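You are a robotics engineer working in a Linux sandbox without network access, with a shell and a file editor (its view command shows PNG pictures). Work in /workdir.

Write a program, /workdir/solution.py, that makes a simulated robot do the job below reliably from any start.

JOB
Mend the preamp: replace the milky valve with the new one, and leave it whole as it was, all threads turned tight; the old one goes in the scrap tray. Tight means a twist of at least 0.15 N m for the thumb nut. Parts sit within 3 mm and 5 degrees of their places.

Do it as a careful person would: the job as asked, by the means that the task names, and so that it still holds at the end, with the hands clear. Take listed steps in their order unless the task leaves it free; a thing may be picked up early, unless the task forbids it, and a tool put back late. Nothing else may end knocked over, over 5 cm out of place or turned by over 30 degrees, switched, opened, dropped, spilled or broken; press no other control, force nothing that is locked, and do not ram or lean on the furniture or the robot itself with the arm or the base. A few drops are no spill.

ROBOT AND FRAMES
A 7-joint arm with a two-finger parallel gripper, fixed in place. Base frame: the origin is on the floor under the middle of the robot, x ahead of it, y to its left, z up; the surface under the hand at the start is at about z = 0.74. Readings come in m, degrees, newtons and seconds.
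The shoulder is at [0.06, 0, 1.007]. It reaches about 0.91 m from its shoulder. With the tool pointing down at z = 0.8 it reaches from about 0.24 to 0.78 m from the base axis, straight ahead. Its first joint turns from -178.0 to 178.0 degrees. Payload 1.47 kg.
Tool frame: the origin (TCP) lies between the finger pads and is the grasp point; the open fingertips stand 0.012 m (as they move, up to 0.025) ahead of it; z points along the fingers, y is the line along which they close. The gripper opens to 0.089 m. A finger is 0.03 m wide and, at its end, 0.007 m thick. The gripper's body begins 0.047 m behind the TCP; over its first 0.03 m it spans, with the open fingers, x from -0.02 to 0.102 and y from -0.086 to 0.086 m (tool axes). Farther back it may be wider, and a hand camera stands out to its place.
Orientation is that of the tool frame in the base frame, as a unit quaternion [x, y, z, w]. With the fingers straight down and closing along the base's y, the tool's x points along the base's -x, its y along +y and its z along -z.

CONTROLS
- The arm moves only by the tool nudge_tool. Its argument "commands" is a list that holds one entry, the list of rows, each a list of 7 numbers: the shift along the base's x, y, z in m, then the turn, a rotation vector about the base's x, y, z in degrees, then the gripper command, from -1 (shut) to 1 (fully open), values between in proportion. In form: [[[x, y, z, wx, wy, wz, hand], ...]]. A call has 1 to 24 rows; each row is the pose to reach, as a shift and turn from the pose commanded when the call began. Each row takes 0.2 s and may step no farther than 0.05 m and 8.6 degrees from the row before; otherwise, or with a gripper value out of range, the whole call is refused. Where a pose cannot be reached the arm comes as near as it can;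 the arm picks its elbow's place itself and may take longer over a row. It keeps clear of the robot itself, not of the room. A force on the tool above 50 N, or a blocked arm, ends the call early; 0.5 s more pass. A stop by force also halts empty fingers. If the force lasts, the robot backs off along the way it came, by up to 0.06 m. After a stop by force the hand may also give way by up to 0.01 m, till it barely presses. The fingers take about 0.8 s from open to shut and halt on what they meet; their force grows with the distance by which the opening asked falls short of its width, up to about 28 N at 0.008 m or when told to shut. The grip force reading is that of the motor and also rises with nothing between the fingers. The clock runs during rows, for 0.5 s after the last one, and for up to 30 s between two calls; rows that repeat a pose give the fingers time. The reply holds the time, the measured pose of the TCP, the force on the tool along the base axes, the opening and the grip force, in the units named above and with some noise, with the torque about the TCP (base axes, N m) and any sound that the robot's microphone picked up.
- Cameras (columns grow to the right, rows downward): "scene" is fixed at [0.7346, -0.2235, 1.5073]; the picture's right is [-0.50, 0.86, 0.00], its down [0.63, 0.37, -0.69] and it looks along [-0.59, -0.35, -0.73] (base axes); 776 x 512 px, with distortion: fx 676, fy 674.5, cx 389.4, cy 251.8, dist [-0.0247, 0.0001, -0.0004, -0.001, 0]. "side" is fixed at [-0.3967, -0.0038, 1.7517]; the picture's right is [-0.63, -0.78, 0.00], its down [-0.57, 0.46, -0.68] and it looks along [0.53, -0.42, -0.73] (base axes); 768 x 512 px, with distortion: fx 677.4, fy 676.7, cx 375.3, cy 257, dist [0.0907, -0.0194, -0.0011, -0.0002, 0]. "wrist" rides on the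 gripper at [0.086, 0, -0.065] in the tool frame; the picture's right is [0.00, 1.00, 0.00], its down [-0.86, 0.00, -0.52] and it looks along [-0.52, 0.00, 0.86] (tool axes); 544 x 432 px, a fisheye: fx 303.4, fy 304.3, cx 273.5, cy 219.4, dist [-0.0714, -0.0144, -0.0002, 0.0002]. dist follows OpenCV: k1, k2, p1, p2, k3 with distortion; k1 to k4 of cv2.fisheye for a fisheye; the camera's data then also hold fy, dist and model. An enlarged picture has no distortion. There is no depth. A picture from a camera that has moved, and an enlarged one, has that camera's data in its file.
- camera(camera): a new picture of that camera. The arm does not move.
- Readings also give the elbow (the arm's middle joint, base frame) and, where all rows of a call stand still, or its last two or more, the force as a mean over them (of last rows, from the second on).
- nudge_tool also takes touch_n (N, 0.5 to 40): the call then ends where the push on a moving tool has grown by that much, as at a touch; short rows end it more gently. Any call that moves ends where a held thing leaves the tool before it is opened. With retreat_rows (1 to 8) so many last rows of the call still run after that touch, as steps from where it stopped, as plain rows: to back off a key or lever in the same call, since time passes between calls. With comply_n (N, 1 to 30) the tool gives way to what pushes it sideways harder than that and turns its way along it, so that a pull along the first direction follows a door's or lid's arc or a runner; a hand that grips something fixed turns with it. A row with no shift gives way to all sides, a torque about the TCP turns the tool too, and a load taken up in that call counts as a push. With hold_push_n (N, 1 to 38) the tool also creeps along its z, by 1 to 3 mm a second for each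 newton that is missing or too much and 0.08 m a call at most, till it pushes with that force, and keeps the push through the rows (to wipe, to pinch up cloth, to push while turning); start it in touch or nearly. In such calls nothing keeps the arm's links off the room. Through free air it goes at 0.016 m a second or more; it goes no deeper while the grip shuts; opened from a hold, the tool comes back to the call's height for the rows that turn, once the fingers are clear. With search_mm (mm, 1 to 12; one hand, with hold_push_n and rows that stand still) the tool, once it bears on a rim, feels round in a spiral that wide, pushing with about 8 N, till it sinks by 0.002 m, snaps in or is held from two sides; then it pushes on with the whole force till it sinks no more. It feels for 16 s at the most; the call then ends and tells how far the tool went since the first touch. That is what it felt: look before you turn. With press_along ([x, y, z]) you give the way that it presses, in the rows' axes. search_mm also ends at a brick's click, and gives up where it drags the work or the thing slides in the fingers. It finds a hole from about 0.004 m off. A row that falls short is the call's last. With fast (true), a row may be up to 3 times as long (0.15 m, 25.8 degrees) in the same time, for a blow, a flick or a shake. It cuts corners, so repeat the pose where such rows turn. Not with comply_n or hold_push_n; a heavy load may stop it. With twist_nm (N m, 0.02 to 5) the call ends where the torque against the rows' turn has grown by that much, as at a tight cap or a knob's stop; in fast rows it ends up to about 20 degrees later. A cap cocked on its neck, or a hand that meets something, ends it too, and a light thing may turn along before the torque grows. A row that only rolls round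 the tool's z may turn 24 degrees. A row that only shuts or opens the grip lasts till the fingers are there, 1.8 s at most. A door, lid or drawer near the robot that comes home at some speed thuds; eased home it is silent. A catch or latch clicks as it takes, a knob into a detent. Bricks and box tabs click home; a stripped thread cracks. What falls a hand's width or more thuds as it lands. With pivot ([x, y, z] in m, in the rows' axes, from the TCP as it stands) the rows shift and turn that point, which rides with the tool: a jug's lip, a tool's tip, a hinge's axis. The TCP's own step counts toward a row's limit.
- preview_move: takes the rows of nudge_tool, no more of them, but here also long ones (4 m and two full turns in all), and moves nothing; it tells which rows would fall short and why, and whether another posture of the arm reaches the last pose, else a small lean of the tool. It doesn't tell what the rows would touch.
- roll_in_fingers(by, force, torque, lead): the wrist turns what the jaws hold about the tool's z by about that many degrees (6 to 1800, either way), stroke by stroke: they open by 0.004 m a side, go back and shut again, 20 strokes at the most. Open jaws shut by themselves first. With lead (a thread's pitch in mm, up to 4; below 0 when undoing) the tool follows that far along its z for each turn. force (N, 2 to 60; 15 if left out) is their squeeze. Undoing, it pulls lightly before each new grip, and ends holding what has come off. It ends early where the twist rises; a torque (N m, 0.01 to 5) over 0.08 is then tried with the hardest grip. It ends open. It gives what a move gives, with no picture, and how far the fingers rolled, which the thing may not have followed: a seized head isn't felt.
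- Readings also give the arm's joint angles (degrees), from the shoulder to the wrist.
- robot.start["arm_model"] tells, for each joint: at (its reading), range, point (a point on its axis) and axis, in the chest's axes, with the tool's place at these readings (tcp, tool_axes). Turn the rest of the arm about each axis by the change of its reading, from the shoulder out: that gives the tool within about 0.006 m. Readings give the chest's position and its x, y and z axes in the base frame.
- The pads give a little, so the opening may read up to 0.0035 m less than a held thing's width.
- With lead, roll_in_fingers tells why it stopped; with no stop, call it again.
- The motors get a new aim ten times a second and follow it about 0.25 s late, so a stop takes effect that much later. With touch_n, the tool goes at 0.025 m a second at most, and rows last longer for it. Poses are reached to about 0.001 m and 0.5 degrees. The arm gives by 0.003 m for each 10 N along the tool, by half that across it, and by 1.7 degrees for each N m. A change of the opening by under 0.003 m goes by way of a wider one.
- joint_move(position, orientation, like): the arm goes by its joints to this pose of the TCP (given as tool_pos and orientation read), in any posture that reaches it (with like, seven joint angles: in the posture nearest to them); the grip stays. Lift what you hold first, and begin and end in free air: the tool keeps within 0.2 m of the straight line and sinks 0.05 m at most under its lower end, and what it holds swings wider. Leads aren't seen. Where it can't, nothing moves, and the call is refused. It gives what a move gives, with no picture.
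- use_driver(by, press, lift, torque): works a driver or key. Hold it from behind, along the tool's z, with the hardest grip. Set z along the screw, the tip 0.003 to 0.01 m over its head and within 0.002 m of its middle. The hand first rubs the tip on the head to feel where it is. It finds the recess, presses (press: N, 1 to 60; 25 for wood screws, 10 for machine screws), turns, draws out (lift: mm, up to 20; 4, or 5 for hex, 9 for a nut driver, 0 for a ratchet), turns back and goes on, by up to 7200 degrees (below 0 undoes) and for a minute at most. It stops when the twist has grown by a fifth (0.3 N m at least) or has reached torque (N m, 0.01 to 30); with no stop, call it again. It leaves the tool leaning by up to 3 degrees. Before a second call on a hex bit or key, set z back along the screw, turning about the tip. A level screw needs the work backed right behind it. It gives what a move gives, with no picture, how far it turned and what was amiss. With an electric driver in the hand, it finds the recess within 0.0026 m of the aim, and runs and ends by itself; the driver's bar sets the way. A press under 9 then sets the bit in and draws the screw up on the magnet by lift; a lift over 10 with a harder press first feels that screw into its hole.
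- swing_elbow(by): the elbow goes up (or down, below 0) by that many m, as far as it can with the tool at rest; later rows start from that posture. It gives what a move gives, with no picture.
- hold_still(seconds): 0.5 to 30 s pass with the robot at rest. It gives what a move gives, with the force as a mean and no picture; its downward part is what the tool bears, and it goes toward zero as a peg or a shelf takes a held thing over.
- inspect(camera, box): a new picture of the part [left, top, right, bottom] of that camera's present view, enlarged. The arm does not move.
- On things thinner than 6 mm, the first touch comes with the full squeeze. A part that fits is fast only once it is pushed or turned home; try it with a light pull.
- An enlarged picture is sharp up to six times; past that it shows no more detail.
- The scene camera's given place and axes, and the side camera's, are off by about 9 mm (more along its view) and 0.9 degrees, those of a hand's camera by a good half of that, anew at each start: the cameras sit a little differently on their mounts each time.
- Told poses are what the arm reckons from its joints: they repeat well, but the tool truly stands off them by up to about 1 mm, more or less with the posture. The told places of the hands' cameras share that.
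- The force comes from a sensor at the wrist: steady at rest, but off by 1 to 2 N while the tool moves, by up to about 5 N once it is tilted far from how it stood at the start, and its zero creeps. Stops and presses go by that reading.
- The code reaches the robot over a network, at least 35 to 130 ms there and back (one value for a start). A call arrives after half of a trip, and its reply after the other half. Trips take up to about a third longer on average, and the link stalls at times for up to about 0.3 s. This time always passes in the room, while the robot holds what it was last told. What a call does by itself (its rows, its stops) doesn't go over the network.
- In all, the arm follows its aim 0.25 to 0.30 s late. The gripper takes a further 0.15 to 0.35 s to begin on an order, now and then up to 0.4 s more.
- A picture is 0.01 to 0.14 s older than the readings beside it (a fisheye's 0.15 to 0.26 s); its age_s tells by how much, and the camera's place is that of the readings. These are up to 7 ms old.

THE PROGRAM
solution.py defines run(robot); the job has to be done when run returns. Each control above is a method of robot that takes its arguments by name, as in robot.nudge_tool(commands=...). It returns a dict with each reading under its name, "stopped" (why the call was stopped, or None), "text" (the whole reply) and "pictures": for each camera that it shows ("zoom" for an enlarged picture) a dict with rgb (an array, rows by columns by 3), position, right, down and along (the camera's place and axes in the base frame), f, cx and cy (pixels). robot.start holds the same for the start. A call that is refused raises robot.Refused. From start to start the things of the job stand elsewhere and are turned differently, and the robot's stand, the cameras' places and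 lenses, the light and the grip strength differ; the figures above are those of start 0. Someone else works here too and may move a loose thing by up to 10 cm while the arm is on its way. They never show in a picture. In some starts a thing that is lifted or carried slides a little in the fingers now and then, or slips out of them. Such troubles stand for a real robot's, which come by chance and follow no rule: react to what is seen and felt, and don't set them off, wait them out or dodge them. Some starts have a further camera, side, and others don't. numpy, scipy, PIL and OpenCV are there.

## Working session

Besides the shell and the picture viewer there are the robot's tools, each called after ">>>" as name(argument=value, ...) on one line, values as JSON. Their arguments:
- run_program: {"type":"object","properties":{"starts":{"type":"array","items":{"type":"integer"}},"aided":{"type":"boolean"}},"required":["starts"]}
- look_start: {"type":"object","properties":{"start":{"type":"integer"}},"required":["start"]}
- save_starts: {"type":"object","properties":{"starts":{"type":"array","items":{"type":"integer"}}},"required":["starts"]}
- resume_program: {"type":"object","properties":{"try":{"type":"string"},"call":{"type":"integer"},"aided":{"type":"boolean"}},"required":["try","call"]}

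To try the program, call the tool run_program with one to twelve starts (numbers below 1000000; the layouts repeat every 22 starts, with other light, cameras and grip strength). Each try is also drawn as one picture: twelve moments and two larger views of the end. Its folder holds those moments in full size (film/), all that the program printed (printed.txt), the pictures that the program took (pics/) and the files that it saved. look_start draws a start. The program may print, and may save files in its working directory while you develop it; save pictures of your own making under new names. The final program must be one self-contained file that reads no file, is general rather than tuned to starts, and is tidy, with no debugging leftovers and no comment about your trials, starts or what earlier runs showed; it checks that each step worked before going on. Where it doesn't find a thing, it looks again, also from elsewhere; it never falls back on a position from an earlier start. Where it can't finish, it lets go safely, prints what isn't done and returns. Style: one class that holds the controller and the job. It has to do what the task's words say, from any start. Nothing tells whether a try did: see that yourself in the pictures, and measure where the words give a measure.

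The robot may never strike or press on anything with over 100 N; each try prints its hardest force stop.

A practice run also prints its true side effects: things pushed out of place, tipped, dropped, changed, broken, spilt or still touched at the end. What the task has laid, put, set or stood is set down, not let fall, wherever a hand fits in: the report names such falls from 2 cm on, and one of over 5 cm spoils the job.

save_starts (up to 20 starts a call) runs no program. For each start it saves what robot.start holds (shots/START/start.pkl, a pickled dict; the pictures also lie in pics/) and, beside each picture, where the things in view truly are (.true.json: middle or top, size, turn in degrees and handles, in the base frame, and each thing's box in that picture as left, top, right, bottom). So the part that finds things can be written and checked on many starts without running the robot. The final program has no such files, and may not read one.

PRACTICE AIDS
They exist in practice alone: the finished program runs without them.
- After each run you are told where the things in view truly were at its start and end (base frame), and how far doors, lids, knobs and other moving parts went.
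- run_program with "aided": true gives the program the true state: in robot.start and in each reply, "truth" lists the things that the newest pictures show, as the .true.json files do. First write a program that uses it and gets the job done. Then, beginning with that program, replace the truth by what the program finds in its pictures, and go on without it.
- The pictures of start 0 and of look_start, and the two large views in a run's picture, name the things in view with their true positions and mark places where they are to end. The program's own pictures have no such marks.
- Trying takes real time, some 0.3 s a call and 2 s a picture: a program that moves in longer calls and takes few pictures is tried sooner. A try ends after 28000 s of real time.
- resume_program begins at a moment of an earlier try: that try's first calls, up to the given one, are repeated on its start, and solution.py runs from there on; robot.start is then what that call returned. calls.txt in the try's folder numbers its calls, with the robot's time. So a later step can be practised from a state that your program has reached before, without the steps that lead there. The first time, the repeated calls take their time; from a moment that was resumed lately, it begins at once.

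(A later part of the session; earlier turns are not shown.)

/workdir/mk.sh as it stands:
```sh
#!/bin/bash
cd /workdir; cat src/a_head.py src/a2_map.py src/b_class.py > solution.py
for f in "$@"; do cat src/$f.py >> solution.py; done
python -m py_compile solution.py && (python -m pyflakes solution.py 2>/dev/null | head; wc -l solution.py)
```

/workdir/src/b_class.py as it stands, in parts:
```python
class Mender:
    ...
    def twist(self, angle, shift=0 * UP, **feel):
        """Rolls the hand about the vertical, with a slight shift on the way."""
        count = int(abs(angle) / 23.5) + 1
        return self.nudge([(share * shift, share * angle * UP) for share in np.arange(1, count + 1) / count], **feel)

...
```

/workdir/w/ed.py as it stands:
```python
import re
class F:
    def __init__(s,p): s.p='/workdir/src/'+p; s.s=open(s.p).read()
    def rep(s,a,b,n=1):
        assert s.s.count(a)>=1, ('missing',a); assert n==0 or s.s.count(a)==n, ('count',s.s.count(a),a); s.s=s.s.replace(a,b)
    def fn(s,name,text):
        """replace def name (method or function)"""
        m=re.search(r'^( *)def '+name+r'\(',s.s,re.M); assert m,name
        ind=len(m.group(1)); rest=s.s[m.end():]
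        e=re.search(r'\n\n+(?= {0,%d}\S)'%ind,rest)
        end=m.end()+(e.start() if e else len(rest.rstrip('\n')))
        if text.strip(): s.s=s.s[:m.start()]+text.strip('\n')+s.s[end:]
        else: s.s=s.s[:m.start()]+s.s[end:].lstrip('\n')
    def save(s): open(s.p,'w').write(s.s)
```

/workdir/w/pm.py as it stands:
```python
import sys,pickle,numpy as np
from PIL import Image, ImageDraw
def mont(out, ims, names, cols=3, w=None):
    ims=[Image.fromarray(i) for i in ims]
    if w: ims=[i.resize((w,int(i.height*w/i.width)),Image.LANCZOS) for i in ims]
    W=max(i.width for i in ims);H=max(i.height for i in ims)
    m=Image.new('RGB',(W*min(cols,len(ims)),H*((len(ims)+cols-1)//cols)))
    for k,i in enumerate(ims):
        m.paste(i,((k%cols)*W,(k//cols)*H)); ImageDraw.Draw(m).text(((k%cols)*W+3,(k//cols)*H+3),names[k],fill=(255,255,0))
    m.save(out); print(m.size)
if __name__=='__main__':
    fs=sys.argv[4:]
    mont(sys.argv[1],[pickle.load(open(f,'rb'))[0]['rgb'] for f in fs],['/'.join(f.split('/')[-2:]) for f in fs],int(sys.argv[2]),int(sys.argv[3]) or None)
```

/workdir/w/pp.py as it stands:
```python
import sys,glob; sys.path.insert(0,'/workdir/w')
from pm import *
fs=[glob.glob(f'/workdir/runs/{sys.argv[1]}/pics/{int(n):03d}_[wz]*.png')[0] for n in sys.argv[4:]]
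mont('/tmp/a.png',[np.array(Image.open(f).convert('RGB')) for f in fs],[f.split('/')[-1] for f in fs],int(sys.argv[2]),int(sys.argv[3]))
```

>>> run_program(starts=[260,261,262,263,264,265,266,267,268,269,270,271], aided=false)

```text
start 260: the program ran to its end; ended at 793 s after 460 calls; force stops 0; side effects: none; picture: runs/051_start260/film.png
truly, at the start (base frame, m): valve guard middle [0.496, -0.432, 0.859], turned -135.0 degrees; thumb nut middle [0.544, -0.384, 0.892], turned -135.0 degrees; thumb nut middle [0.447, -0.48, 0.892], turned -135.0 degrees; valve middle [0.514, -0.414, 0.828], turned -135.0 degrees; new valve middle [0.464, -0.583, 0.782], turned -31.0 degrees; milky valve middle [0.477, -0.451, 0.828], turned -135.0 degrees; scrap tray top [0.605, -0.26, 0.744], turned -126.0 degrees; scrap tray middle [0.605, -0.26, 0.754], turned -126.0 degrees; yellow synth lead middle [0.719, -0.222, 0.743]; preamp gain knob middle [0.42, -0.447, 0.764], turned to -140.0 degrees (shut -140.0, open 140.0)
truly, at the end (base frame, m): valve guard middle [0.496, -0.432, 0.859], turned -135.0 degrees; thumb nut middle [0.543, -0.384, 0.892], turned 78.0 degrees; thumb nut middle [0.447, -0.48, 0.892], turned 94.0 degrees; valve middle [0.514, -0.413, 0.828], turned -135.0 degrees; new valve middle [0.477, -0.45, 0.828], turned -133.0 degrees; milky valve middle [0.61, -0.262, 0.76], turned 76.0 degrees; scrap tray top [0.603, -0.258, 0.744], turned -126.0 degrees; pop shield middle [0.286, -0.682, 0.869], turned -85.0 degrees; preamp gain knob middle [0.42, -0.447, 0.764], turned to -140.0 degrees (shut -140.0, open 140.0); valve preamp middle [0.512, -0.449, 0.817], turned -135.0 degrees; valve holder middle [0.372, -0.527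, 0.751], turned -165.0 degrees
truly, parts that move: preamp gain knob turns from -140 (shut) to 140 (open) degrees: -140 at the start, -140 to -140 on the way, -140 at the end; red power switch turns from -14 (shut) to 14 (open) degrees: -14 at the start, -14 to -14 on the way, -14 at the end; desktop synth cutoff knob turns from -140 (shut) to 140 (open) degrees: 75 at the start, 75 to 75 on the way, 75 at the end; desktop synth volume knob turns from -140 (shut) to 140 (open) degrees: -60 at the start, -60 to -60 on the way, -60 at the end
Setback: the left nut is not where it was thought to be.
The preamp is mended.

start 261: the program ran to its end; ended at 870 s after 512 calls; force stops 0; side effects: none; picture: runs/051_start261/film.png
truly, at the start (base frame, m): valve guard middle [0.496, -0.361, 0.859], turned -135.0 degrees; thumb nut middle [0.544, -0.313, 0.892], turned -135.0 degrees; thumb nut middle [0.448, -0.41, 0.892], turned -135.0 degrees; valve middle [0.514, -0.343, 0.828], turned -135.0 degrees; new valve middle [0.392, -0.483, 0.782], turned 45.0 degrees; milky valve middle [0.477, -0.38, 0.828], turned -135.0 degrees; scrap tray top [0.632, -0.261, 0.744], turned -138.0 degrees; pop shield middle [0.286, -0.612, 0.869], turned -85.0 degrees; valve holder middle [0.39, -0.329, 0.751], turned -161.0 degrees; preamp gain knob middle [0.42, -0.376, 0.764], turned to -140.0 degrees (shut -140.0, open 140.0); stand stem middle [0.201, -0.569, 0.78], turned -135.0 degrees; valve preamp middle [0.513, -0.378, 0.817], turned -135.0 degrees; shield holder middle [0.286, -0.612, 0.752], turned -85.0 degrees
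truly, at the end (base frame, m): valve guard middle [0.495, -0.362, 0.859], turned -135.0 degrees; thumb nut middle [0.543, -0.313, 0.892], turned 80.0 degrees; thumb nut middle [0.447, -0.409, 0.892], turned 122.0 degrees; valve middle [0.514, -0.343, 0.828], turned -135.0 degrees; new valve middle [0.477, -0.38, 0.828], turned -135.0 degrees; milky valve middle [0.628, -0.26, 0.759], turned 33.0 degrees; scrap tray top [0.633, -0.262, 0.744], turned -138.0 degrees; pop shield middle [0.286, -0.612, 0.869], turned -85.0 degrees; valve preamp middle [0.512, -0.378, 0.817], turned -135.0 degrees; preamp gain knob middle [0.42, -0.376, 0.764], turned to -140.0 degrees (shut -140.0, open 140.0); valve holder middle [0.39, -0.329, 0.751], turned -161.0 degrees; leaflet middle [0.691, -0.503, 0.873], turned -131.0 degrees
truly, parts that move: preamp gain knob turns from -140 (shut) to 140 (open) degrees: -140 at the start, -140 to -140 on the way, -140 at the end; red power switch turns from -14 (shut) to 14 (open) degrees: -14 at the start, -14 to -14 on the way, -14 at the end; desktop synth cutoff knob turns from -140 (shut) to 140 (open) degrees: 75 at the start, 75 to 75 on the way, 75 at the end; desktop synth volume knob turns from -140 (shut) to 140 (open) degrees: -60 at the start, -60 to -60 on the way, -60 at the end
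Setback: the left nut slipped out of the fingers.
Setback: the right nut slipped out of the fingers.
The preamp is mended.

start 262: the program ran to its end; ended at 689 s after 402 calls; force stops 0; side effects: none; picture: runs/051_start262/film.png
truly, at the start (base frame, m): valve guard middle [0.195, -0.506, 0.859], turned -180.0 degrees; thumb nut middle [0.263, -0.506, 0.892], turned -180.0 degrees; thumb nut middle [0.127, -0.506, 0.892], turned -180.0 degrees; valve middle [0.221, -0.506, 0.828], turned -180.0 degrees; new valve middle [0.001, -0.522, 0.782], turned -140.0 degrees; milky valve middle [0.169, -0.506, 0.828], turned -180.0 degrees; scrap tray top [0.381, -0.44, 0.744], turned 158.0 degrees; pop shield middle [-0.13, -0.535, 0.869], turned -130.0 degrees; preamp gain knob middle [0.131, -0.463, 0.764], turned to -140.0 degrees (shut -140.0, open 140.0); valve preamp middle [0.195, -0.53, 0.817], turned -180.0 degrees; valve holder middle [0.036, -0.613, 0.751], turned 152.0 degrees
truly, at the end (base frame, m): valve guard middle [0.195, -0.506, 0.859], turned -180.0 degrees; thumb nut middle [0.263, -0.506, 0.892], turned -125.0 degrees; thumb nut middle [0.127, -0.506, 0.892], turned 23.0 degrees; valve middle [0.221, -0.506, 0.828], turned -180.0 degrees; new valve middle [0.169, -0.506, 0.828], turned -180.0 degrees; milky valve middle [0.38, -0.436, 0.759], turned -31.0 degrees; scrap tray top [0.381, -0.441, 0.744], turned 158.0 degrees; pop shield middle [-0.13, -0.535, 0.869], turned -130.0 degrees; valve preamp middle [0.195, -0.53, 0.817], turned -180.0 degrees; preamp gain knob middle [0.131, -0.463, 0.764], turned to -140.0 degrees (shut -140.0, open 140.0); valve holder middle [0.036, -0.613, 0.751], turned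 152.0 degrees
truly, parts that move: preamp gain knob turns from -140 (shut) to 140 (open) degrees: -140 at the start, -140 to -140 on the way, -140 at the end; red power switch turns from -14 (shut) to 14 (open) degrees: -14 at the start, -14 to -14 on the way, -14 at the end; desktop synth cutoff knob turns from -140 (shut) to 140 (open) degrees: 75 at the start, 75 to 75 on the way, 75 at the end
The preamp is mended.

start 263: the program ran to its end; ended at 687 s after 390 calls; force stops 0; side effects: none; picture: runs/051_start263/film.png
truly, at the start (base frame, m): valve guard middle [0.531, -0.326, 0.859], turned -135.0 degrees; thumb nut middle [0.579, -0.278, 0.892], turned -135.0 degrees; thumb nut middle [0.483, -0.374, 0.892], turned -135.0 degrees; valve middle [0.549, -0.308, 0.828], turned -135.0 degrees; new valve middle [0.45, -0.242, 0.782], turned -110.0 degrees; milky valve middle [0.513, -0.344, 0.828], turned -135.0 degrees; scrap tray top [0.648, -0.19, 0.744], turned -122.0 degrees; preamp gain knob middle [0.456, -0.341, 0.764], turned to -140.0 degrees (shut -140.0, open 140.0); valve preamp middle [0.548, -0.343, 0.817], turned -135.0 degrees
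truly, at the end (base frame, m): valve guard middle [0.53, -0.326, 0.859], turned -135.0 degrees; thumb nut middle [0.578, -0.277, 0.892], turned -38.0 degrees; thumb nut middle [0.483, -0.374, 0.892], turned 80.0 degrees; valve middle [0.549, -0.307, 0.828], turned -135.0 degrees; new valve middle [0.512, -0.344, 0.828], turned -135.0 degrees; milky valve middle [0.654, -0.193, 0.759], turned -131.0 degrees; scrap tray top [0.646, -0.189, 0.744], turned -122.0 degrees; pop shield middle [0.322, -0.576, 0.869], turned -85.0 degrees; valve preamp middle [0.548, -0.343, 0.817], turned -135.0 degrees; preamp gain knob middle [0.455, -0.341, 0.764], turned to -140.0 degrees (shut -140.0, open 140.0); valve holder middle [0.441, -0.465, 0.751], turned -162.0 degrees
truly, parts that move: preamp gain knob turns from -140 (shut) to 140 (open) degrees: -140 at the start, -140 to -140 on the way, -140 at the end; red power switch turns from -14 (shut) to 14 (open) degrees: -14 at the start, -14 to -14 on the way, -14 at the end; desktop synth cutoff knob turns from -140 (shut) to 140 (open) degrees: 75 at the start, 75 to 75 on the way, 75 at the end; desktop synth volume knob turns from -140 (shut) to 140 (open) degrees: -60 at the start, -60 to -60 on the way, -60 at the end
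The preamp is mended.

start 264: the program ran to its end; ended at 687 s after 396 calls; force stops 0; side effects: none; picture: runs/051_start264/film.png
truly, at the start (base frame, m): valve guard middle [0.195, -0.506, 0.859], turned -180.0 degrees; thumb nut middle [0.263, -0.506, 0.892], turned -180.0 degrees; thumb nut middle [0.127, -0.506, 0.892], turned -180.0 degrees; valve middle [0.221, -0.506, 0.828], turned -180.0 degrees; new valve middle [0.077, -0.345, 0.782], turned 108.0 degrees; milky valve middle [0.169, -0.506, 0.828], turned -180.0 degrees; scrap tray top [0.385, -0.537, 0.744], turned -167.0 degrees; pop shield middle [-0.13, -0.535, 0.869], turned -130.0 degrees; stand stem middle [-0.16, -0.445, 0.78], turned 180.0 degrees; valve holder middle [-0.007, -0.445, 0.751], turned -149.0 degrees; shield holder middle [-0.13, -0.535, 0.752], turned -130.0 degrees; stand base middle [-0.278, -0.49, 0.758], turned -180.0 degrees; preamp gain knob middle [0.131, -0.463, 0.764], turned to -140.0 degrees (shut -140.0, open 140.0)
truly, at the end (base frame, m): valve guard middle [0.195, -0.506, 0.859], turned 180.0 degrees; thumb nut middle [0.263, -0.505, 0.892], turned -114.0 degrees; thumb nut middle [0.127, -0.506, 0.892], turned 24.0 degrees; valve middle [0.221, -0.505, 0.828], turned -180.0 degrees; new valve middle [0.169, -0.506, 0.828], turned -180.0 degrees; milky valve middle [0.382, -0.541, 0.759], turned 22.0 degrees; scrap tray top [0.385, -0.537, 0.744], turned -167.0 degrees; pop shield middle [-0.13, -0.535, 0.869], turned -130.0 degrees; valve preamp middle [0.195, -0.53, 0.817], turned -180.0 degrees; preamp gain knob middle [0.131, -0.463, 0.764], turned to -140.0 degrees (shut -140.0, open 140.0); valve holder middle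 [-0.007, -0.445, 0.751], turned -149.0 degrees
truly, parts that move: preamp gain knob turns from -140 (shut) to 140 (open) degrees: -140 at the start, -140 to -140 on the way, -140 at the end; red power switch turns from -14 (shut) to 14 (open) degrees: -14 at the start, -14 to -14 on the way, -14 at the end; desktop synth cutoff knob turns from -140 (shut) to 140 (open) degrees: 75 at the start, 75 to 75 on the way, 75 at the end
The preamp is mended.

start 265: the program ran to its end; ended at 1062 s after 626 calls; force stops 0; side effects: none; picture: runs/051_start265/film.png
truly, at the start (base frame, m): valve guard middle [0.566, -0.291, 0.859], turned -135.0 degrees; thumb nut middle [0.614, -0.243, 0.892], turned -135.0 degrees; thumb nut middle [0.518, -0.339, 0.892], turned -135.0 degrees; valve middle [0.585, -0.272, 0.828], turned -135.0 degrees; new valve middle [0.43, -0.33, 0.755], turned 158.0 degrees; milky valve middle [0.548, -0.309, 0.828], turned -135.0 degrees; scrap tray top [0.716, -0.174, 0.744], turned -162.0 degrees
truly, at the end (base frame, m): valve guard middle [0.565, -0.291, 0.859], turned -135.0 degrees; thumb nut middle [0.614, -0.242, 0.892], turned -57.0 degrees; thumb nut middle [0.518, -0.339, 0.892], turned -146.0 degrees; valve middle [0.584, -0.272, 0.828], turned -135.0 degrees; new valve middle [0.548, -0.309, 0.828], turned -135.0 degrees; milky valve middle [0.716, -0.178, 0.759], turned 9.0 degrees; scrap tray top [0.717, -0.174, 0.744], turned -162.0 degrees; pop shield middle [0.357, -0.541, 0.869], turned -85.0 degrees; valve preamp middle [0.583, -0.308, 0.817], turned -135.0 degrees; preamp gain knob middle [0.491, -0.306, 0.764], turned to -140.0 degrees (shut -140.0, open 140.0); valve holder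 middle [0.431, -0.234, 0.751], turned -112.0 degrees
truly, parts that move: red power switch turns from -14 (shut) to 14 (open) degrees: -14 at the start, -14 to -14 on the way, -14 at the end; preamp gain knob turns from -140 (shut) to 140 (open) degrees: -140 at the start, -140 to -140 on the way, -140 at the end; desktop synth cutoff knob turns from -140 (shut) to 140 (open) degrees: 75 at the start, 75 to 75 on the way, 75 at the end; desktop synth volume knob turns from -140 (shut) to 140 (open) degrees: -60 at the start, -60 to -60 on the way, -60 at the end
Setback: the new valve slipped out of the fingers.
Setback: the new valve slipped out of the fingers.
Setback: the right nut is not where it was thought to be.
The preamp is mended.

start 266: the program ran to its end; ended at 686 s after 403 calls; force stops 0; side effects: none; picture: runs/051_start266/film.png
truly, at the start (base frame, m): valve guard middle [0.566, -0.291, 0.859], turned -135.0 degrees; thumb nut middle [0.614, -0.243, 0.892], turned -135.0 degrees; thumb nut middle [0.518, -0.339, 0.892], turned -135.0 degrees; valve middle [0.585, -0.272, 0.828], turned -135.0 degrees; new valve middle [0.384, -0.203, 0.782], turned 132.0 degrees; milky valve middle [0.548, -0.309, 0.828], turned -135.0 degrees; scrap tray top [0.672, -0.127, 0.744], turned -125.0 degrees; preamp gain knob middle [0.491, -0.306, 0.764], turned to -140.0 degrees (shut -140.0, open 140.0)
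truly, at the end (base frame, m): valve guard middle [0.566, -0.291, 0.859], turned -135.0 degrees; thumb nut middle [0.614, -0.242, 0.892], turned -64.0 degrees; thumb nut middle [0.518, -0.338, 0.892], turned 72.0 degrees; valve middle [0.584, -0.272, 0.828], turned -135.0 degrees; new valve middle [0.548, -0.309, 0.828], turned -135.0 degrees; milky valve middle [0.675, -0.131, 0.759], turned 63.0 degrees; scrap tray top [0.671, -0.127, 0.744], turned -125.0 degrees; pop shield middle [0.357, -0.541, 0.869], turned -85.0 degrees; valve preamp middle [0.583, -0.307, 0.817], turned -135.0 degrees; preamp gain knob middle [0.49, -0.305, 0.764], turned to -140.0 degrees (shut -140.0, open 140.0); valve holder middle [0.411, -0.411, 0.751], turned -145.0 degrees
truly, parts that move: preamp gain knob turns from -140 (shut) to 140 (open) degrees: -140 at the start, -140 to -140 on the way, -140 at the end; red power switch turns from -14 (shut) to 14 (open) degrees: -14 at the start, -14 to -14 on the way, -14 at the end; desktop synth cutoff knob turns from -140 (shut) to 140 (open) degrees: 75 at the start, 75 to 75 on the way, 75 at the end; desktop synth volume knob turns from -140 (shut) to 140 (open) degrees: -60 at the start, -60 to -60 on the way, -60 at the end
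The preamp is mended.

start 267: the program ran to its end; ended at 707 s after 394 calls; force stops 0; side effects: none; picture: runs/051_start267/film.png
truly, at the start (base frame, m): valve guard middle [0.566, -0.291, 0.859], turned -135.0 degrees; thumb nut middle [0.614, -0.243, 0.892], turned -135.0 degrees; thumb nut middle [0.518, -0.339, 0.892], turned -135.0 degrees; valve middle [0.585, -0.272, 0.828], turned -135.0 degrees; new valve middle [0.435, -0.285, 0.782], turned 124.0 degrees; milky valve middle [0.548, -0.309, 0.828], turned -135.0 degrees; scrap tray top [0.725, -0.18, 0.744], turned -137.0 degrees; preamp gain knob middle [0.491, -0.306, 0.764], turned to -140.0 degrees (shut -140.0, open 140.0); valve preamp middle [0.583, -0.308, 0.817], turned -135.0 degrees; pop shield middle [0.357, -0.541, 0.869], turned -85.0 degrees; valve holder middle [0.509, -0.486, 0.751], turned -161.0 degrees; stand stem middle [0.272, -0.499, 0.78], turned -135.0 degrees; scrap tray middle [0.725, -0.18, 0.754], turned -137.0 degrees
truly, at the end (base frame, m): valve guard middle [0.566, -0.291, 0.859], turned -135.0 degrees; thumb nut middle [0.614, -0.242, 0.892], turned -73.0 degrees; thumb nut middle [0.518, -0.339, 0.892], turned 70.0 degrees; valve middle [0.584, -0.272, 0.828], turned -135.0 degrees; new valve middle [0.548, -0.309, 0.828], turned -135.0 degrees; milky valve middle [0.723, -0.178, 0.759], turned 35.0 degrees; scrap tray top [0.727, -0.182, 0.744], turned -137.0 degrees; pop shield middle [0.357, -0.541, 0.869], turned -85.0 degrees; valve preamp middle [0.583, -0.307, 0.817], turned -135.0 degrees; preamp gain knob middle [0.491, -0.306, 0.764], turned to -140.0 degrees (shut -140.0, open 140.0); valve holder middle [0.509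, -0.486, 0.751], turned -161.0 degrees
truly, parts that move: preamp gain knob turns from -140 (shut) to 140 (open) degrees: -140 at the start, -140 to -140 on the way, -140 at the end; red power switch turns from -14 (shut) to 14 (open) degrees: -14 at the start, -14 to -14 on the way, -14 at the end; desktop synth cutoff knob turns from -140 (shut) to 140 (open) degrees: 75 at the start, 75 to 75 on the way, 75 at the end; desktop synth volume knob turns from -140 (shut) to 140 (open) degrees: -60 at the start, -60 to -60 on the way, -60 at the end
The preamp is mended.

start 268: the program ran to its end; ended at 734 s after 404 calls; force stops 0; side effects: none; picture: runs/051_start268/film.png
truly, at the start (base frame, m): valve guard middle [0.556, 0.145, 0.859], turned -90.0 degrees; thumb nut middle [0.556, 0.213, 0.892], turned -90.0 degrees; thumb nut middle [0.556, 0.077, 0.892], turned -90.0 degrees; valve middle [0.556, 0.171, 0.828], turned -90.0 degrees; new valve middle [0.425, 0.303, 0.782], turned 48.0 degrees; milky valve middle [0.556, 0.119, 0.828], turned -90.0 degrees; scrap tray top [0.675, 0.328, 0.744], turned -97.0 degrees; pop shield middle [0.585, -0.18, 0.869], turned -40.0 degrees; stand stem middle [0.495, -0.21, 0.78], turned -90.0 degrees; shield holder middle [0.585, -0.18, 0.752], turned -40.0 degrees
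truly, at the end (base frame, m): valve guard middle [0.556, 0.145, 0.859], turned -90.0 degrees; thumb nut middle [0.555, 0.213, 0.892], turned -25.0 degrees; thumb nut middle [0.555, 0.077, 0.892], turned 103.0 degrees; valve middle [0.555, 0.171, 0.828], turned -90.0 degrees; new valve middle [0.555, 0.119, 0.828], turned -89.0 degrees; milky valve middle [0.672, 0.327, 0.759], turned 75.0 degrees; scrap tray top [0.677, 0.328, 0.744], turned -97.0 degrees; pop shield middle [0.585, -0.18, 0.869], turned -40.0 degrees; valve preamp middle [0.579, 0.145, 0.817], turned -90.0 degrees; preamp gain knob middle [0.512, 0.081, 0.764], turned to -140.0 degrees (shut -140.0, open 140.0); valve holder middle [0.654, -0.053, 0.751], turned -72.0 degrees
truly, parts that move: preamp gain knob turns from -140 (shut) to 140 (open) degrees: -140 at the start, -140 to -140 on the way, -140 at the end; red power switch turns from -14 (shut) to 14 (open) degrees: -14 at the start, -14 to -14 on the way, -14 at the end; desktop synth cutoff knob turns from -140 (shut) to 140 (open) degrees: 75 at the start, 75 to 75 on the way, 75 at the end; desktop synth volume knob turns from -140 (shut) to 140 (open) degrees: -60 at the start, -60 to -60 on the way, -60 at the end
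The preamp is mended.

start 269: the program ran to its end; ended at 682 s after 391 calls; force stops 0; side effects: none; picture: runs/051_start269/film.png
truly, at the start (base frame, m): valve guard middle [0.245, -0.556, 0.859], turned -180.0 degrees; thumb nut middle [0.313, -0.556, 0.892], turned -180.0 degrees; thumb nut middle [0.177, -0.556, 0.892], turned -180.0 degrees; valve middle [0.271, -0.556, 0.828], turned -180.0 degrees; new valve middle [0.149, -0.383, 0.782], turned -61.0 degrees; milky valve middle [0.219, -0.556, 0.828], turned -180.0 degrees; scrap tray top [0.433, -0.566, 0.744], turned 168.0 degrees; scrap tray middle [0.433, -0.566, 0.754], turned 168.0 degrees; yellow synth lead middle [0.551, -0.565, 0.743]; preamp gain knob middle [0.181, -0.513, 0.764], turned to -140.0 degrees (shut -140.0, open 140.0)
truly, at the end (base frame, m): valve guard middle [0.246, -0.556, 0.859], turned -180.0 degrees; thumb nut middle [0.313, -0.556, 0.892], turned -80.0 degrees; thumb nut middle [0.177, -0.556, 0.892], turned 12.0 degrees; valve middle [0.271, -0.556, 0.828], turned -180.0 degrees; new valve middle [0.219, -0.556, 0.828], turned -179.0 degrees; milky valve middle [0.433, -0.562, 0.759], turned -21.0 degrees; scrap tray top [0.433, -0.568, 0.744], turned 168.0 degrees; pop shield middle [-0.08, -0.585, 0.869], turned -130.0 degrees; valve preamp middle [0.245, -0.58, 0.817], turned -180.0 degrees; preamp gain knob middle [0.181, -0.513, 0.764], turned to -140.0 degrees (shut -140.0, open 140.0); leaflet middle [0.251, -0.826, 0.873], turned 165.0 degrees; valve holder middle [0.027, -0.538, 0.751], turned 161.0 degrees
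truly, parts that move: preamp gain knob turns from -140 (shut) to 140 (open) degrees: -140 at the start, -140 to -140 on the way, -140 at the end; red power switch turns from -14 (shut) to 14 (open) degrees: -14 at the start, -14 to -14 on the way, -14 at the end; desktop synth cutoff knob turns from -140 (shut) to 140 (open) degrees: 75 at the start, 75 to 75 on the way, 75 at the end
The preamp is mended.

start 270: the program ran to its end; ended at 914 s after 496 calls; force stops 0; side effects: none; picture: runs/051_start270/film.png
truly, at the start (base frame, m): valve guard middle [0.602, -0.326, 0.859], turned -135.0 degrees; thumb nut middle [0.65, -0.278, 0.892], turned -135.0 degrees; thumb nut middle [0.554, -0.374, 0.892], turned -135.0 degrees; valve middle [0.62, -0.308, 0.828], turned -135.0 degrees; new valve middle [0.298, -0.354, 0.755], turned -104.0 degrees; milky valve middle [0.583, -0.344, 0.828], turned -135.0 degrees; scrap tray top [0.739, -0.216, 0.744], turned -137.0 degrees
truly, at the end (base frame, m): valve guard middle [0.602, -0.326, 0.859], turned -135.0 degrees; thumb nut middle [0.649, -0.278, 0.892], turned -79.0 degrees; thumb nut middle [0.553, -0.374, 0.892], turned 15.0 degrees; valve middle [0.619, -0.307, 0.828], turned -135.0 degrees; new valve middle [0.583, -0.344, 0.828], turned -135.0 degrees; milky valve middle [0.738, -0.212, 0.759], turned 34.0 degrees; scrap tray top [0.741, -0.217, 0.744], turned -137.0 degrees; pop shield middle [0.392, -0.576, 0.869], turned -85.0 degrees; preamp gain knob middle [0.526, -0.341, 0.764], turned to -140.0 degrees (shut -140.0, open 140.0); valve preamp middle [0.618, -0.343, 0.817], turned -135.0 degrees; valve holder middle [0.395, -0.371, 0.751], turned -100.0 degrees
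truly, parts that move: red power switch turns from -14 (shut) to 14 (open) degrees: -14 at the start, -14 to -14 on the way, -14 at the end; preamp gain knob turns from -140 (shut) to 140 (open) degrees: -140 at the start, -140 to -140 on the way, -140 at the end; desktop synth cutoff knob turns from -140 (shut) to 140 (open) degrees: 75 at the start, 75 to 75 on the way, 75 at the end
Setback: row 1 steps farther than a row can; nothing moved.
The preamp is mended.

start 271: the program ran to its end; ended at 677 s after 398 calls; force stops 0; side effects: none; picture: runs/051_start271/film.png
truly, at the start (base frame, m): valve guard middle [0.637, -0.291, 0.859], turned -135.0 degrees; thumb nut middle [0.685, -0.243, 0.892], turned -135.0 degrees; thumb nut middle [0.589, -0.339, 0.892], turned -135.0 degrees; valve middle [0.655, -0.272, 0.828], turned -135.0 degrees; new valve middle [0.503, -0.407, 0.782], turned -35.0 degrees; milky valve middle [0.619, -0.309, 0.828], turned -135.0 degrees; scrap tray top [0.729, -0.137, 0.744], turned -144.0 degrees
truly, at the end (base frame, m): valve guard middle [0.637, -0.29, 0.859], turned -135.0 degrees; thumb nut middle [0.684, -0.242, 0.892], turned -67.0 degrees; thumb nut middle [0.589, -0.339, 0.892], turned 108.0 degrees; valve middle [0.655, -0.272, 0.828], turned -135.0 degrees; new valve middle [0.618, -0.309, 0.828], turned -135.0 degrees; milky valve middle [0.725, -0.136, 0.759], turned 27.0 degrees; scrap tray top [0.729, -0.138, 0.744], turned -144.0 degrees; pop shield middle [0.428, -0.541, 0.869], turned -85.0 degrees; preamp gain knob middle [0.561, -0.306, 0.764], turned to -140.0 degrees (shut -140.0, open 140.0); valve preamp middle [0.654, -0.308, 0.817], turned -135.0 degrees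; valve holder middle [0.464, -0.298, 0.751], turned -136.0 degrees
truly, parts that move: preamp gain knob turns from -140 (shut) to 140 (open) degrees: -140 at the start, -140 to -140 on the way, -140 at the end; red power switch turns from -14 (shut) to 14 (open) degrees: -14 at the start, -14 to -14 on the way, -14 at the end; desktop synth cutoff knob turns from -140 (shut) to 140 (open) degrees: 75 at the start, 75 to 75 on the way, 75 at the end
The preamp is mended.
```

```bash
cd /workdir && cp solution.py good_051.py; for r in 270; do grep -v nudge runs/051_start$r/calls.txt | awk '{printf "%s:%d%s ", $1,$2,substr($4,1,1)}'; echo; grep -i refus runs/051_start$r/calls.txt; ls runs/051_start$r/pics | grep png | sed 's/_wrist.png//;s/_zoom.png/z/' | tr '\n' ' '; echo; done
```

```text
2:3j 7:14c 9:16c 11:18c 13:23c 15:25c 17:27c 19:32c 21:34c 23:36c 26:42c 28:45c 30:47c 32:51c 36:62c 84:159i 94:179c 141:271i 150:285c 160:302c 169:315c 172:325c 175:328c 179:334c 192:361c 195:364i 207:383c 208:384c 211:389i 213:392i 217:402c 220:405c 227:422i 237:440j 240:444i 242:448i 246:460c 249:464c 255:475i 267:493i 269:497i 272:504i 274:507i 277:513c 281:518c 285:524i 292:540c 293:540i 294:540i 308:568i 311:571c 314:576c 317:579c 323:590c 330:602c 333:606c 336:611c 339:614c 345:625i 391:715c 394:721c 397:725c 403:738i 453:842j 458:852c 460:855c 462:857c 464:862c 466:865c 468:867c 470:871c 472:874c 474:876c 478:891c 495:913j 
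000_scene.png 000_side.png 000 008 011 013 016 018 020 023 026 028 032 035 037 040 046 108z 120 174z 184 195 205 208 212 216 230 233z 246 247 251z 253z 257 260 268z 282z 284z 289 292 298z 311z 313z 316z 318z 322 326 330z 338 339z 340z 355z 358 361 364 370 378 381 384 387 393z 442 445 448 454z 513 515 517 519 521 523 526 528 530 534 
```

```bash
cd /workdir && sed -n '436,496p' runs/051_start270/calls.txt | awk '{printf "%s:%s%s ", $1,$2,substr($4,1,1)}'; echo; sed -n '436,453p' runs/051_start271/calls.txt | head -1; tail -22 runs/051_start271/calls.txt | awk '{printf "%s:%s%s ", $1,$2,substr($4,1,1)}'; echo; python w/pp.py 051_start270 4 330 442 445 448 454 513 521 530 534; sed -n '403,437p' runs/051_start270/calls.txt | awk '{printf "%s:%s%s ", $1,$2,substr($4,1,1)}'
```

```text
436:814.9n 437:818.6n 438:820.1n 439:824.1n 440:825.4n 441:826.5n 442:827.8n 443:828.6n 444:829.5n 445:830.4n 446:831.3n 447:832.1n 448:833.0n 449:833.9n 450:835.5n 451:838.0n 452:840.4n 453:842.0j 454:843.7n 455:849.2n 456:851.3n 457:852.7n 458:852.8c 459:855.0n 460:855.1c 461:857.6n 462:857.7c 463:862.0n 464:862.1c 465:864.9n 466:865.0c 467:867.3n 468:867.4c 469:871.4n 470:871.5c 471:874.2n 472:874.4c 473:876.5n 474:876.6c 475:886.9n 476:890.1n 477:891.8n 478:891.9c 479:893.0n 480:895.5n 481:897.4n 482:898.5n 483:899.8n 484:900.7n 485:902.2n 486:903.1n 487:904.4n 488:905.2n 489:906.1n 490:907.0n 491:907.9n 492:909.3n 493:910.8n 494:912.9n 495:913.9j 
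377:651.1n 378:652.8n 379:656.3n 380:657.5n 381:660.4n 382:661.6n 383:662.3n 384:663.5n 385:664.3n 386:665.1n 387:665.9n 388:666.7n 389:667.5n 390:668.2n 391:669.0n 392:669.8n 393:670.6n 394:671.4n 395:672.6n 396:674.2n 397:676.1n 398:677.2j 
(1320, 660)
403:738.4i 404:739.5n 405:742.6n 406:743.9n 407:745.1n 408:746.6n 409:751.7n 410:752.9n 411:755.6n 412:757.1n 413:758.4n 414:760.0n 415:761.3n 416:765.2n 417:766.5n 418:769.1n 419:770.6n 420:772.4n 421:774.1n 422:775.4n 423:780.1n 424:781.7n 425:785.2n 426:786.6n 427:791.3n 428:793.1n 429:796.6n 430:798.1n 431:803.2n 432:805.2n 433:808.7n 434:810.2n 435:813.7n 436:814.9n 437:818.6n 
```

View /tmp/a.png

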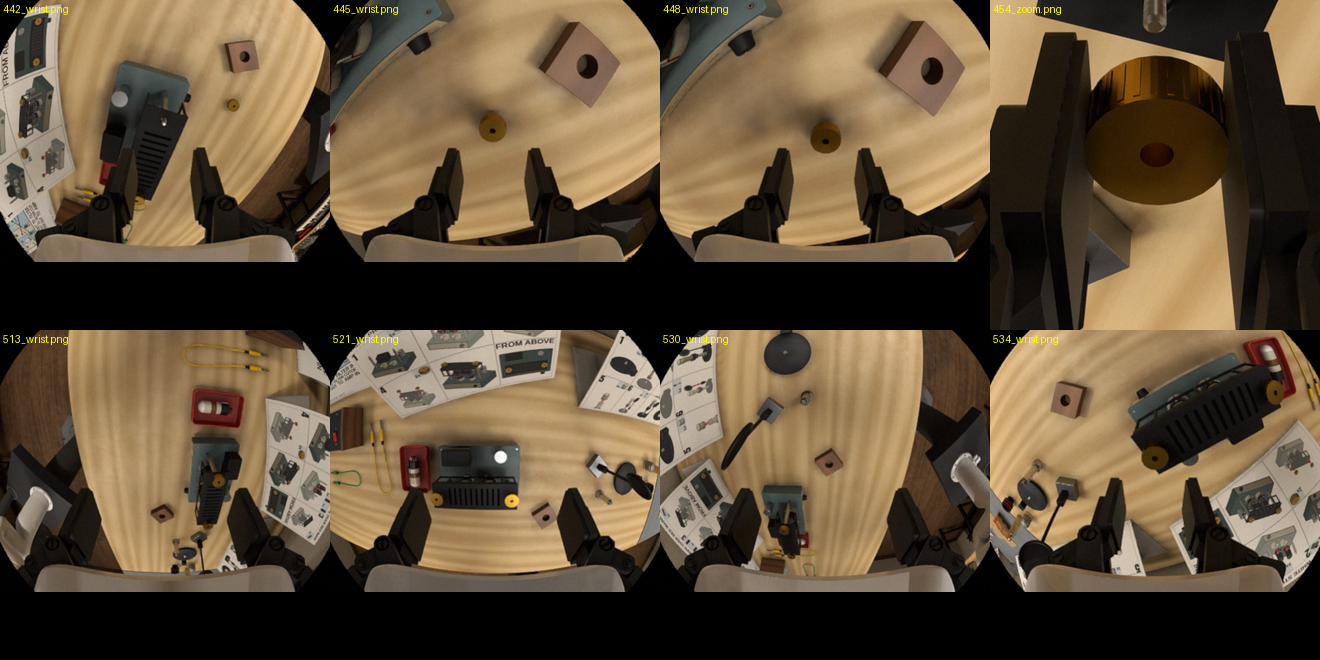

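```bash
cd /workdir && cat > solution.py <<'E'
def run(robot):
    def t(row):
        try:
            robot.nudge_tool(commands=[[row]]); robot.nudge_tool(commands=[[[-x for x in row[:6]]+[1]]]); return 'ok'
        except robot.Refused: return 'NO'
    print('x', [(s, t([s/1e3,0,0,0,0,20,1])) for s in (0.3,0.6,0.9,1.2,1.9,2.5,4,6,11)])
    print('z', [(s, t([0,0,s/1e3,0,0,20,1])) for s in (0.3,0.6,0.9,1.2,1.9,2.5,4,6,11)])
    out=[]; a=0
    for tilt in (0.5,1,2,3,5,8):
        robot.nudge_tool(commands=[[[0,0,0,tilt-a,0,0,1]]]); a=tilt; out.append((tilt,t([0,0,0,0,0,23,1])))
    print('tilt',out)
E
```

```text
(no output)
```

>>> resume_program(try="051_start270", call=2, aided=true)

```text
start 270: the program ran to its end; ended at 39 s after 46 calls; force stops 0; side effects: none; picture: runs/052_start270/film.png
truly, at the start (base frame, m): valve guard middle [0.602, -0.326, 0.859], turned -135.0 degrees; thumb nut middle [0.65, -0.278, 0.892], turned -135.0 degrees; thumb nut middle [0.554, -0.374, 0.892], turned -135.0 degrees; valve middle [0.62, -0.308, 0.828], turned -135.0 degrees; new valve middle [0.298, -0.354, 0.755], turned -104.0 degrees; milky valve middle [0.583, -0.344, 0.828], turned -135.0 degrees; scrap tray top [0.739, -0.216, 0.744], turned -137.0 degrees
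truly, at the end (base frame, m): valve guard middle [0.602, -0.326, 0.859], turned -135.0 degrees; thumb nut middle [0.65, -0.278, 0.892], turned -135.0 degrees; thumb nut middle [0.554, -0.374, 0.892], turned -135.0 degrees; valve middle [0.62, -0.308, 0.828], turned -135.0 degrees; new valve middle [0.298, -0.354, 0.755], turned -104.0 degrees; milky valve middle [0.583, -0.344, 0.828], turned -135.0 degrees; scrap tray top [0.739, -0.216, 0.744], turned -137.0 degrees
x [(0.3, 'ok'), (0.6, 'ok'), (0.9, 'ok'), (1.2, 'ok'), (1.9, 'ok'), (2.5, 'NO'), (4, 'NO'), (6, 'NO'), (11, 'NO')]
z [(0.3, 'ok'), (0.6, 'ok'), (0.9, 'ok'), (1.2, 'ok'), (1.9, 'ok'), (2.5, 'NO'), (4, 'NO'), (6, 'NO'), (11, 'NO')]
tilt [(0.5, 'ok'), (1, 'ok'), (2, 'ok'), (3, 'ok'), (5, 'ok'), (8, 'ok')]
```

```bash
cd /workdir && cp good_051.py solution.py
```

```text
(no output)
```

```bash
cd /workdir && python - <<'E'
import sys; sys.path.insert(0,'/workdir/w')
from ed import F
f=F('b_class.py')
f.rep("count = int(abs(angle) / 23.5) + 1","count = int(max(abs(angle) / 23.5, np.linalg.norm(shift) / 0.0018)) + 1")
f.save()
E
./mk.sh && awk 'length>120{print FILENAME": "FNR": "length}' solution.py; diff good_051.py solution.py; grep -n '#' solution.py | cut -c1-150 | sed -n 1,60p; rm -rf src_bak_053; cp -r src src_bak_053; cp solution.py cand_053.py
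```

```text
1917 solution.py
1094c1094
<         count = int(abs(angle) / 23.5) + 1
---
>         count = int(max(abs(angle) / 23.5, np.linalg.norm(shift) / 0.0018)) + 1
15:# The robot.
18:FINGERTIP, PAD = 0.0247, 0.0127     # ahead of the TCP, with the fingers nearly shut
19:# A finger's sections: where each begins and ends, back from the tip, and how thick it is there.
21:WRIST_REACH = 0.638         # from the shoulder to the wrist joint
22:ROLL_LIMIT = 163.0          # of the last joint
23:GIVE = 0.0002               # of the hand to the side, for each N
24:CRUISE = 1.16               # a height of the TCP that clears everything on the bench
28:# The parts.
38:APRON, POSTS, BAR_RADIUS = 0.0115, (-0.0755, -0.052, 0, 0.052, 0.0755), 0.0017     # of the guard's two fences
41:TIPPED = 37                 # the lean of a nut that rests on its collar and its rim
43:BASE_RADIUS, BASE_SPAN = 0.0156, (0.013, 0.032)     # the valve's base, from the spigot's tip
45:LYING = 91.5                # the lean of a valve that lies on its side
46:PROPPED = (25, 48, 70, 112, 135, 155)       # leans at which a fallen valve is looked for
48:TIGHT, WELL_TIGHT = 0.15, 0.24      # N m: what is asked, and what is aimed for
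50:# The work.
51:NUT_GRIP, VALVE_GRIP = 0.0115, 0.069    # the TCP over a nut's top, and over a valve's tip
52:STROKE = 324.0              # of the wrist on a thread
55:HOVER = 0.06                # from where a part is looked at before it is gripped
56:# Where the hand camera surveys the bench from, in the preamp's frame: x, y, heading and pitch.
61:# The map of the bench: its cell size and its extent in the preamp's frame.
66:# Channel weights that make an outline a rising edge, going from the part outward.
775:        # Each ray's nearest approach to each axis, and from that where it enters a cylinder round the axis.
983:        self.mount = np.zeros(3), np.eye(3)     # the hand camera's true pose in its told one
986:        self.chart = None                       # the map's frame, heights and bare bench
993:        self.felt = {}                          # how far each stud is felt to be from where it is seen
996:        self.traces = {}                        # where each loose part was last known for sure to be
997:        self.done = set()                       # the parts that were checked in their last place
998:        self.mistakes = []                      # places where a part seemed to be but was not
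1003:    # Moving
1128:    # Seeing
1244:            elif name == 'guard':       # it may rest askew on the tips of the studs
1338:    # Planning
1472:    # Handling
1506:        if not self.can_grip(name):     # in a later map, the part's own shadow can pass for a neighbour
1638:    # The job
```

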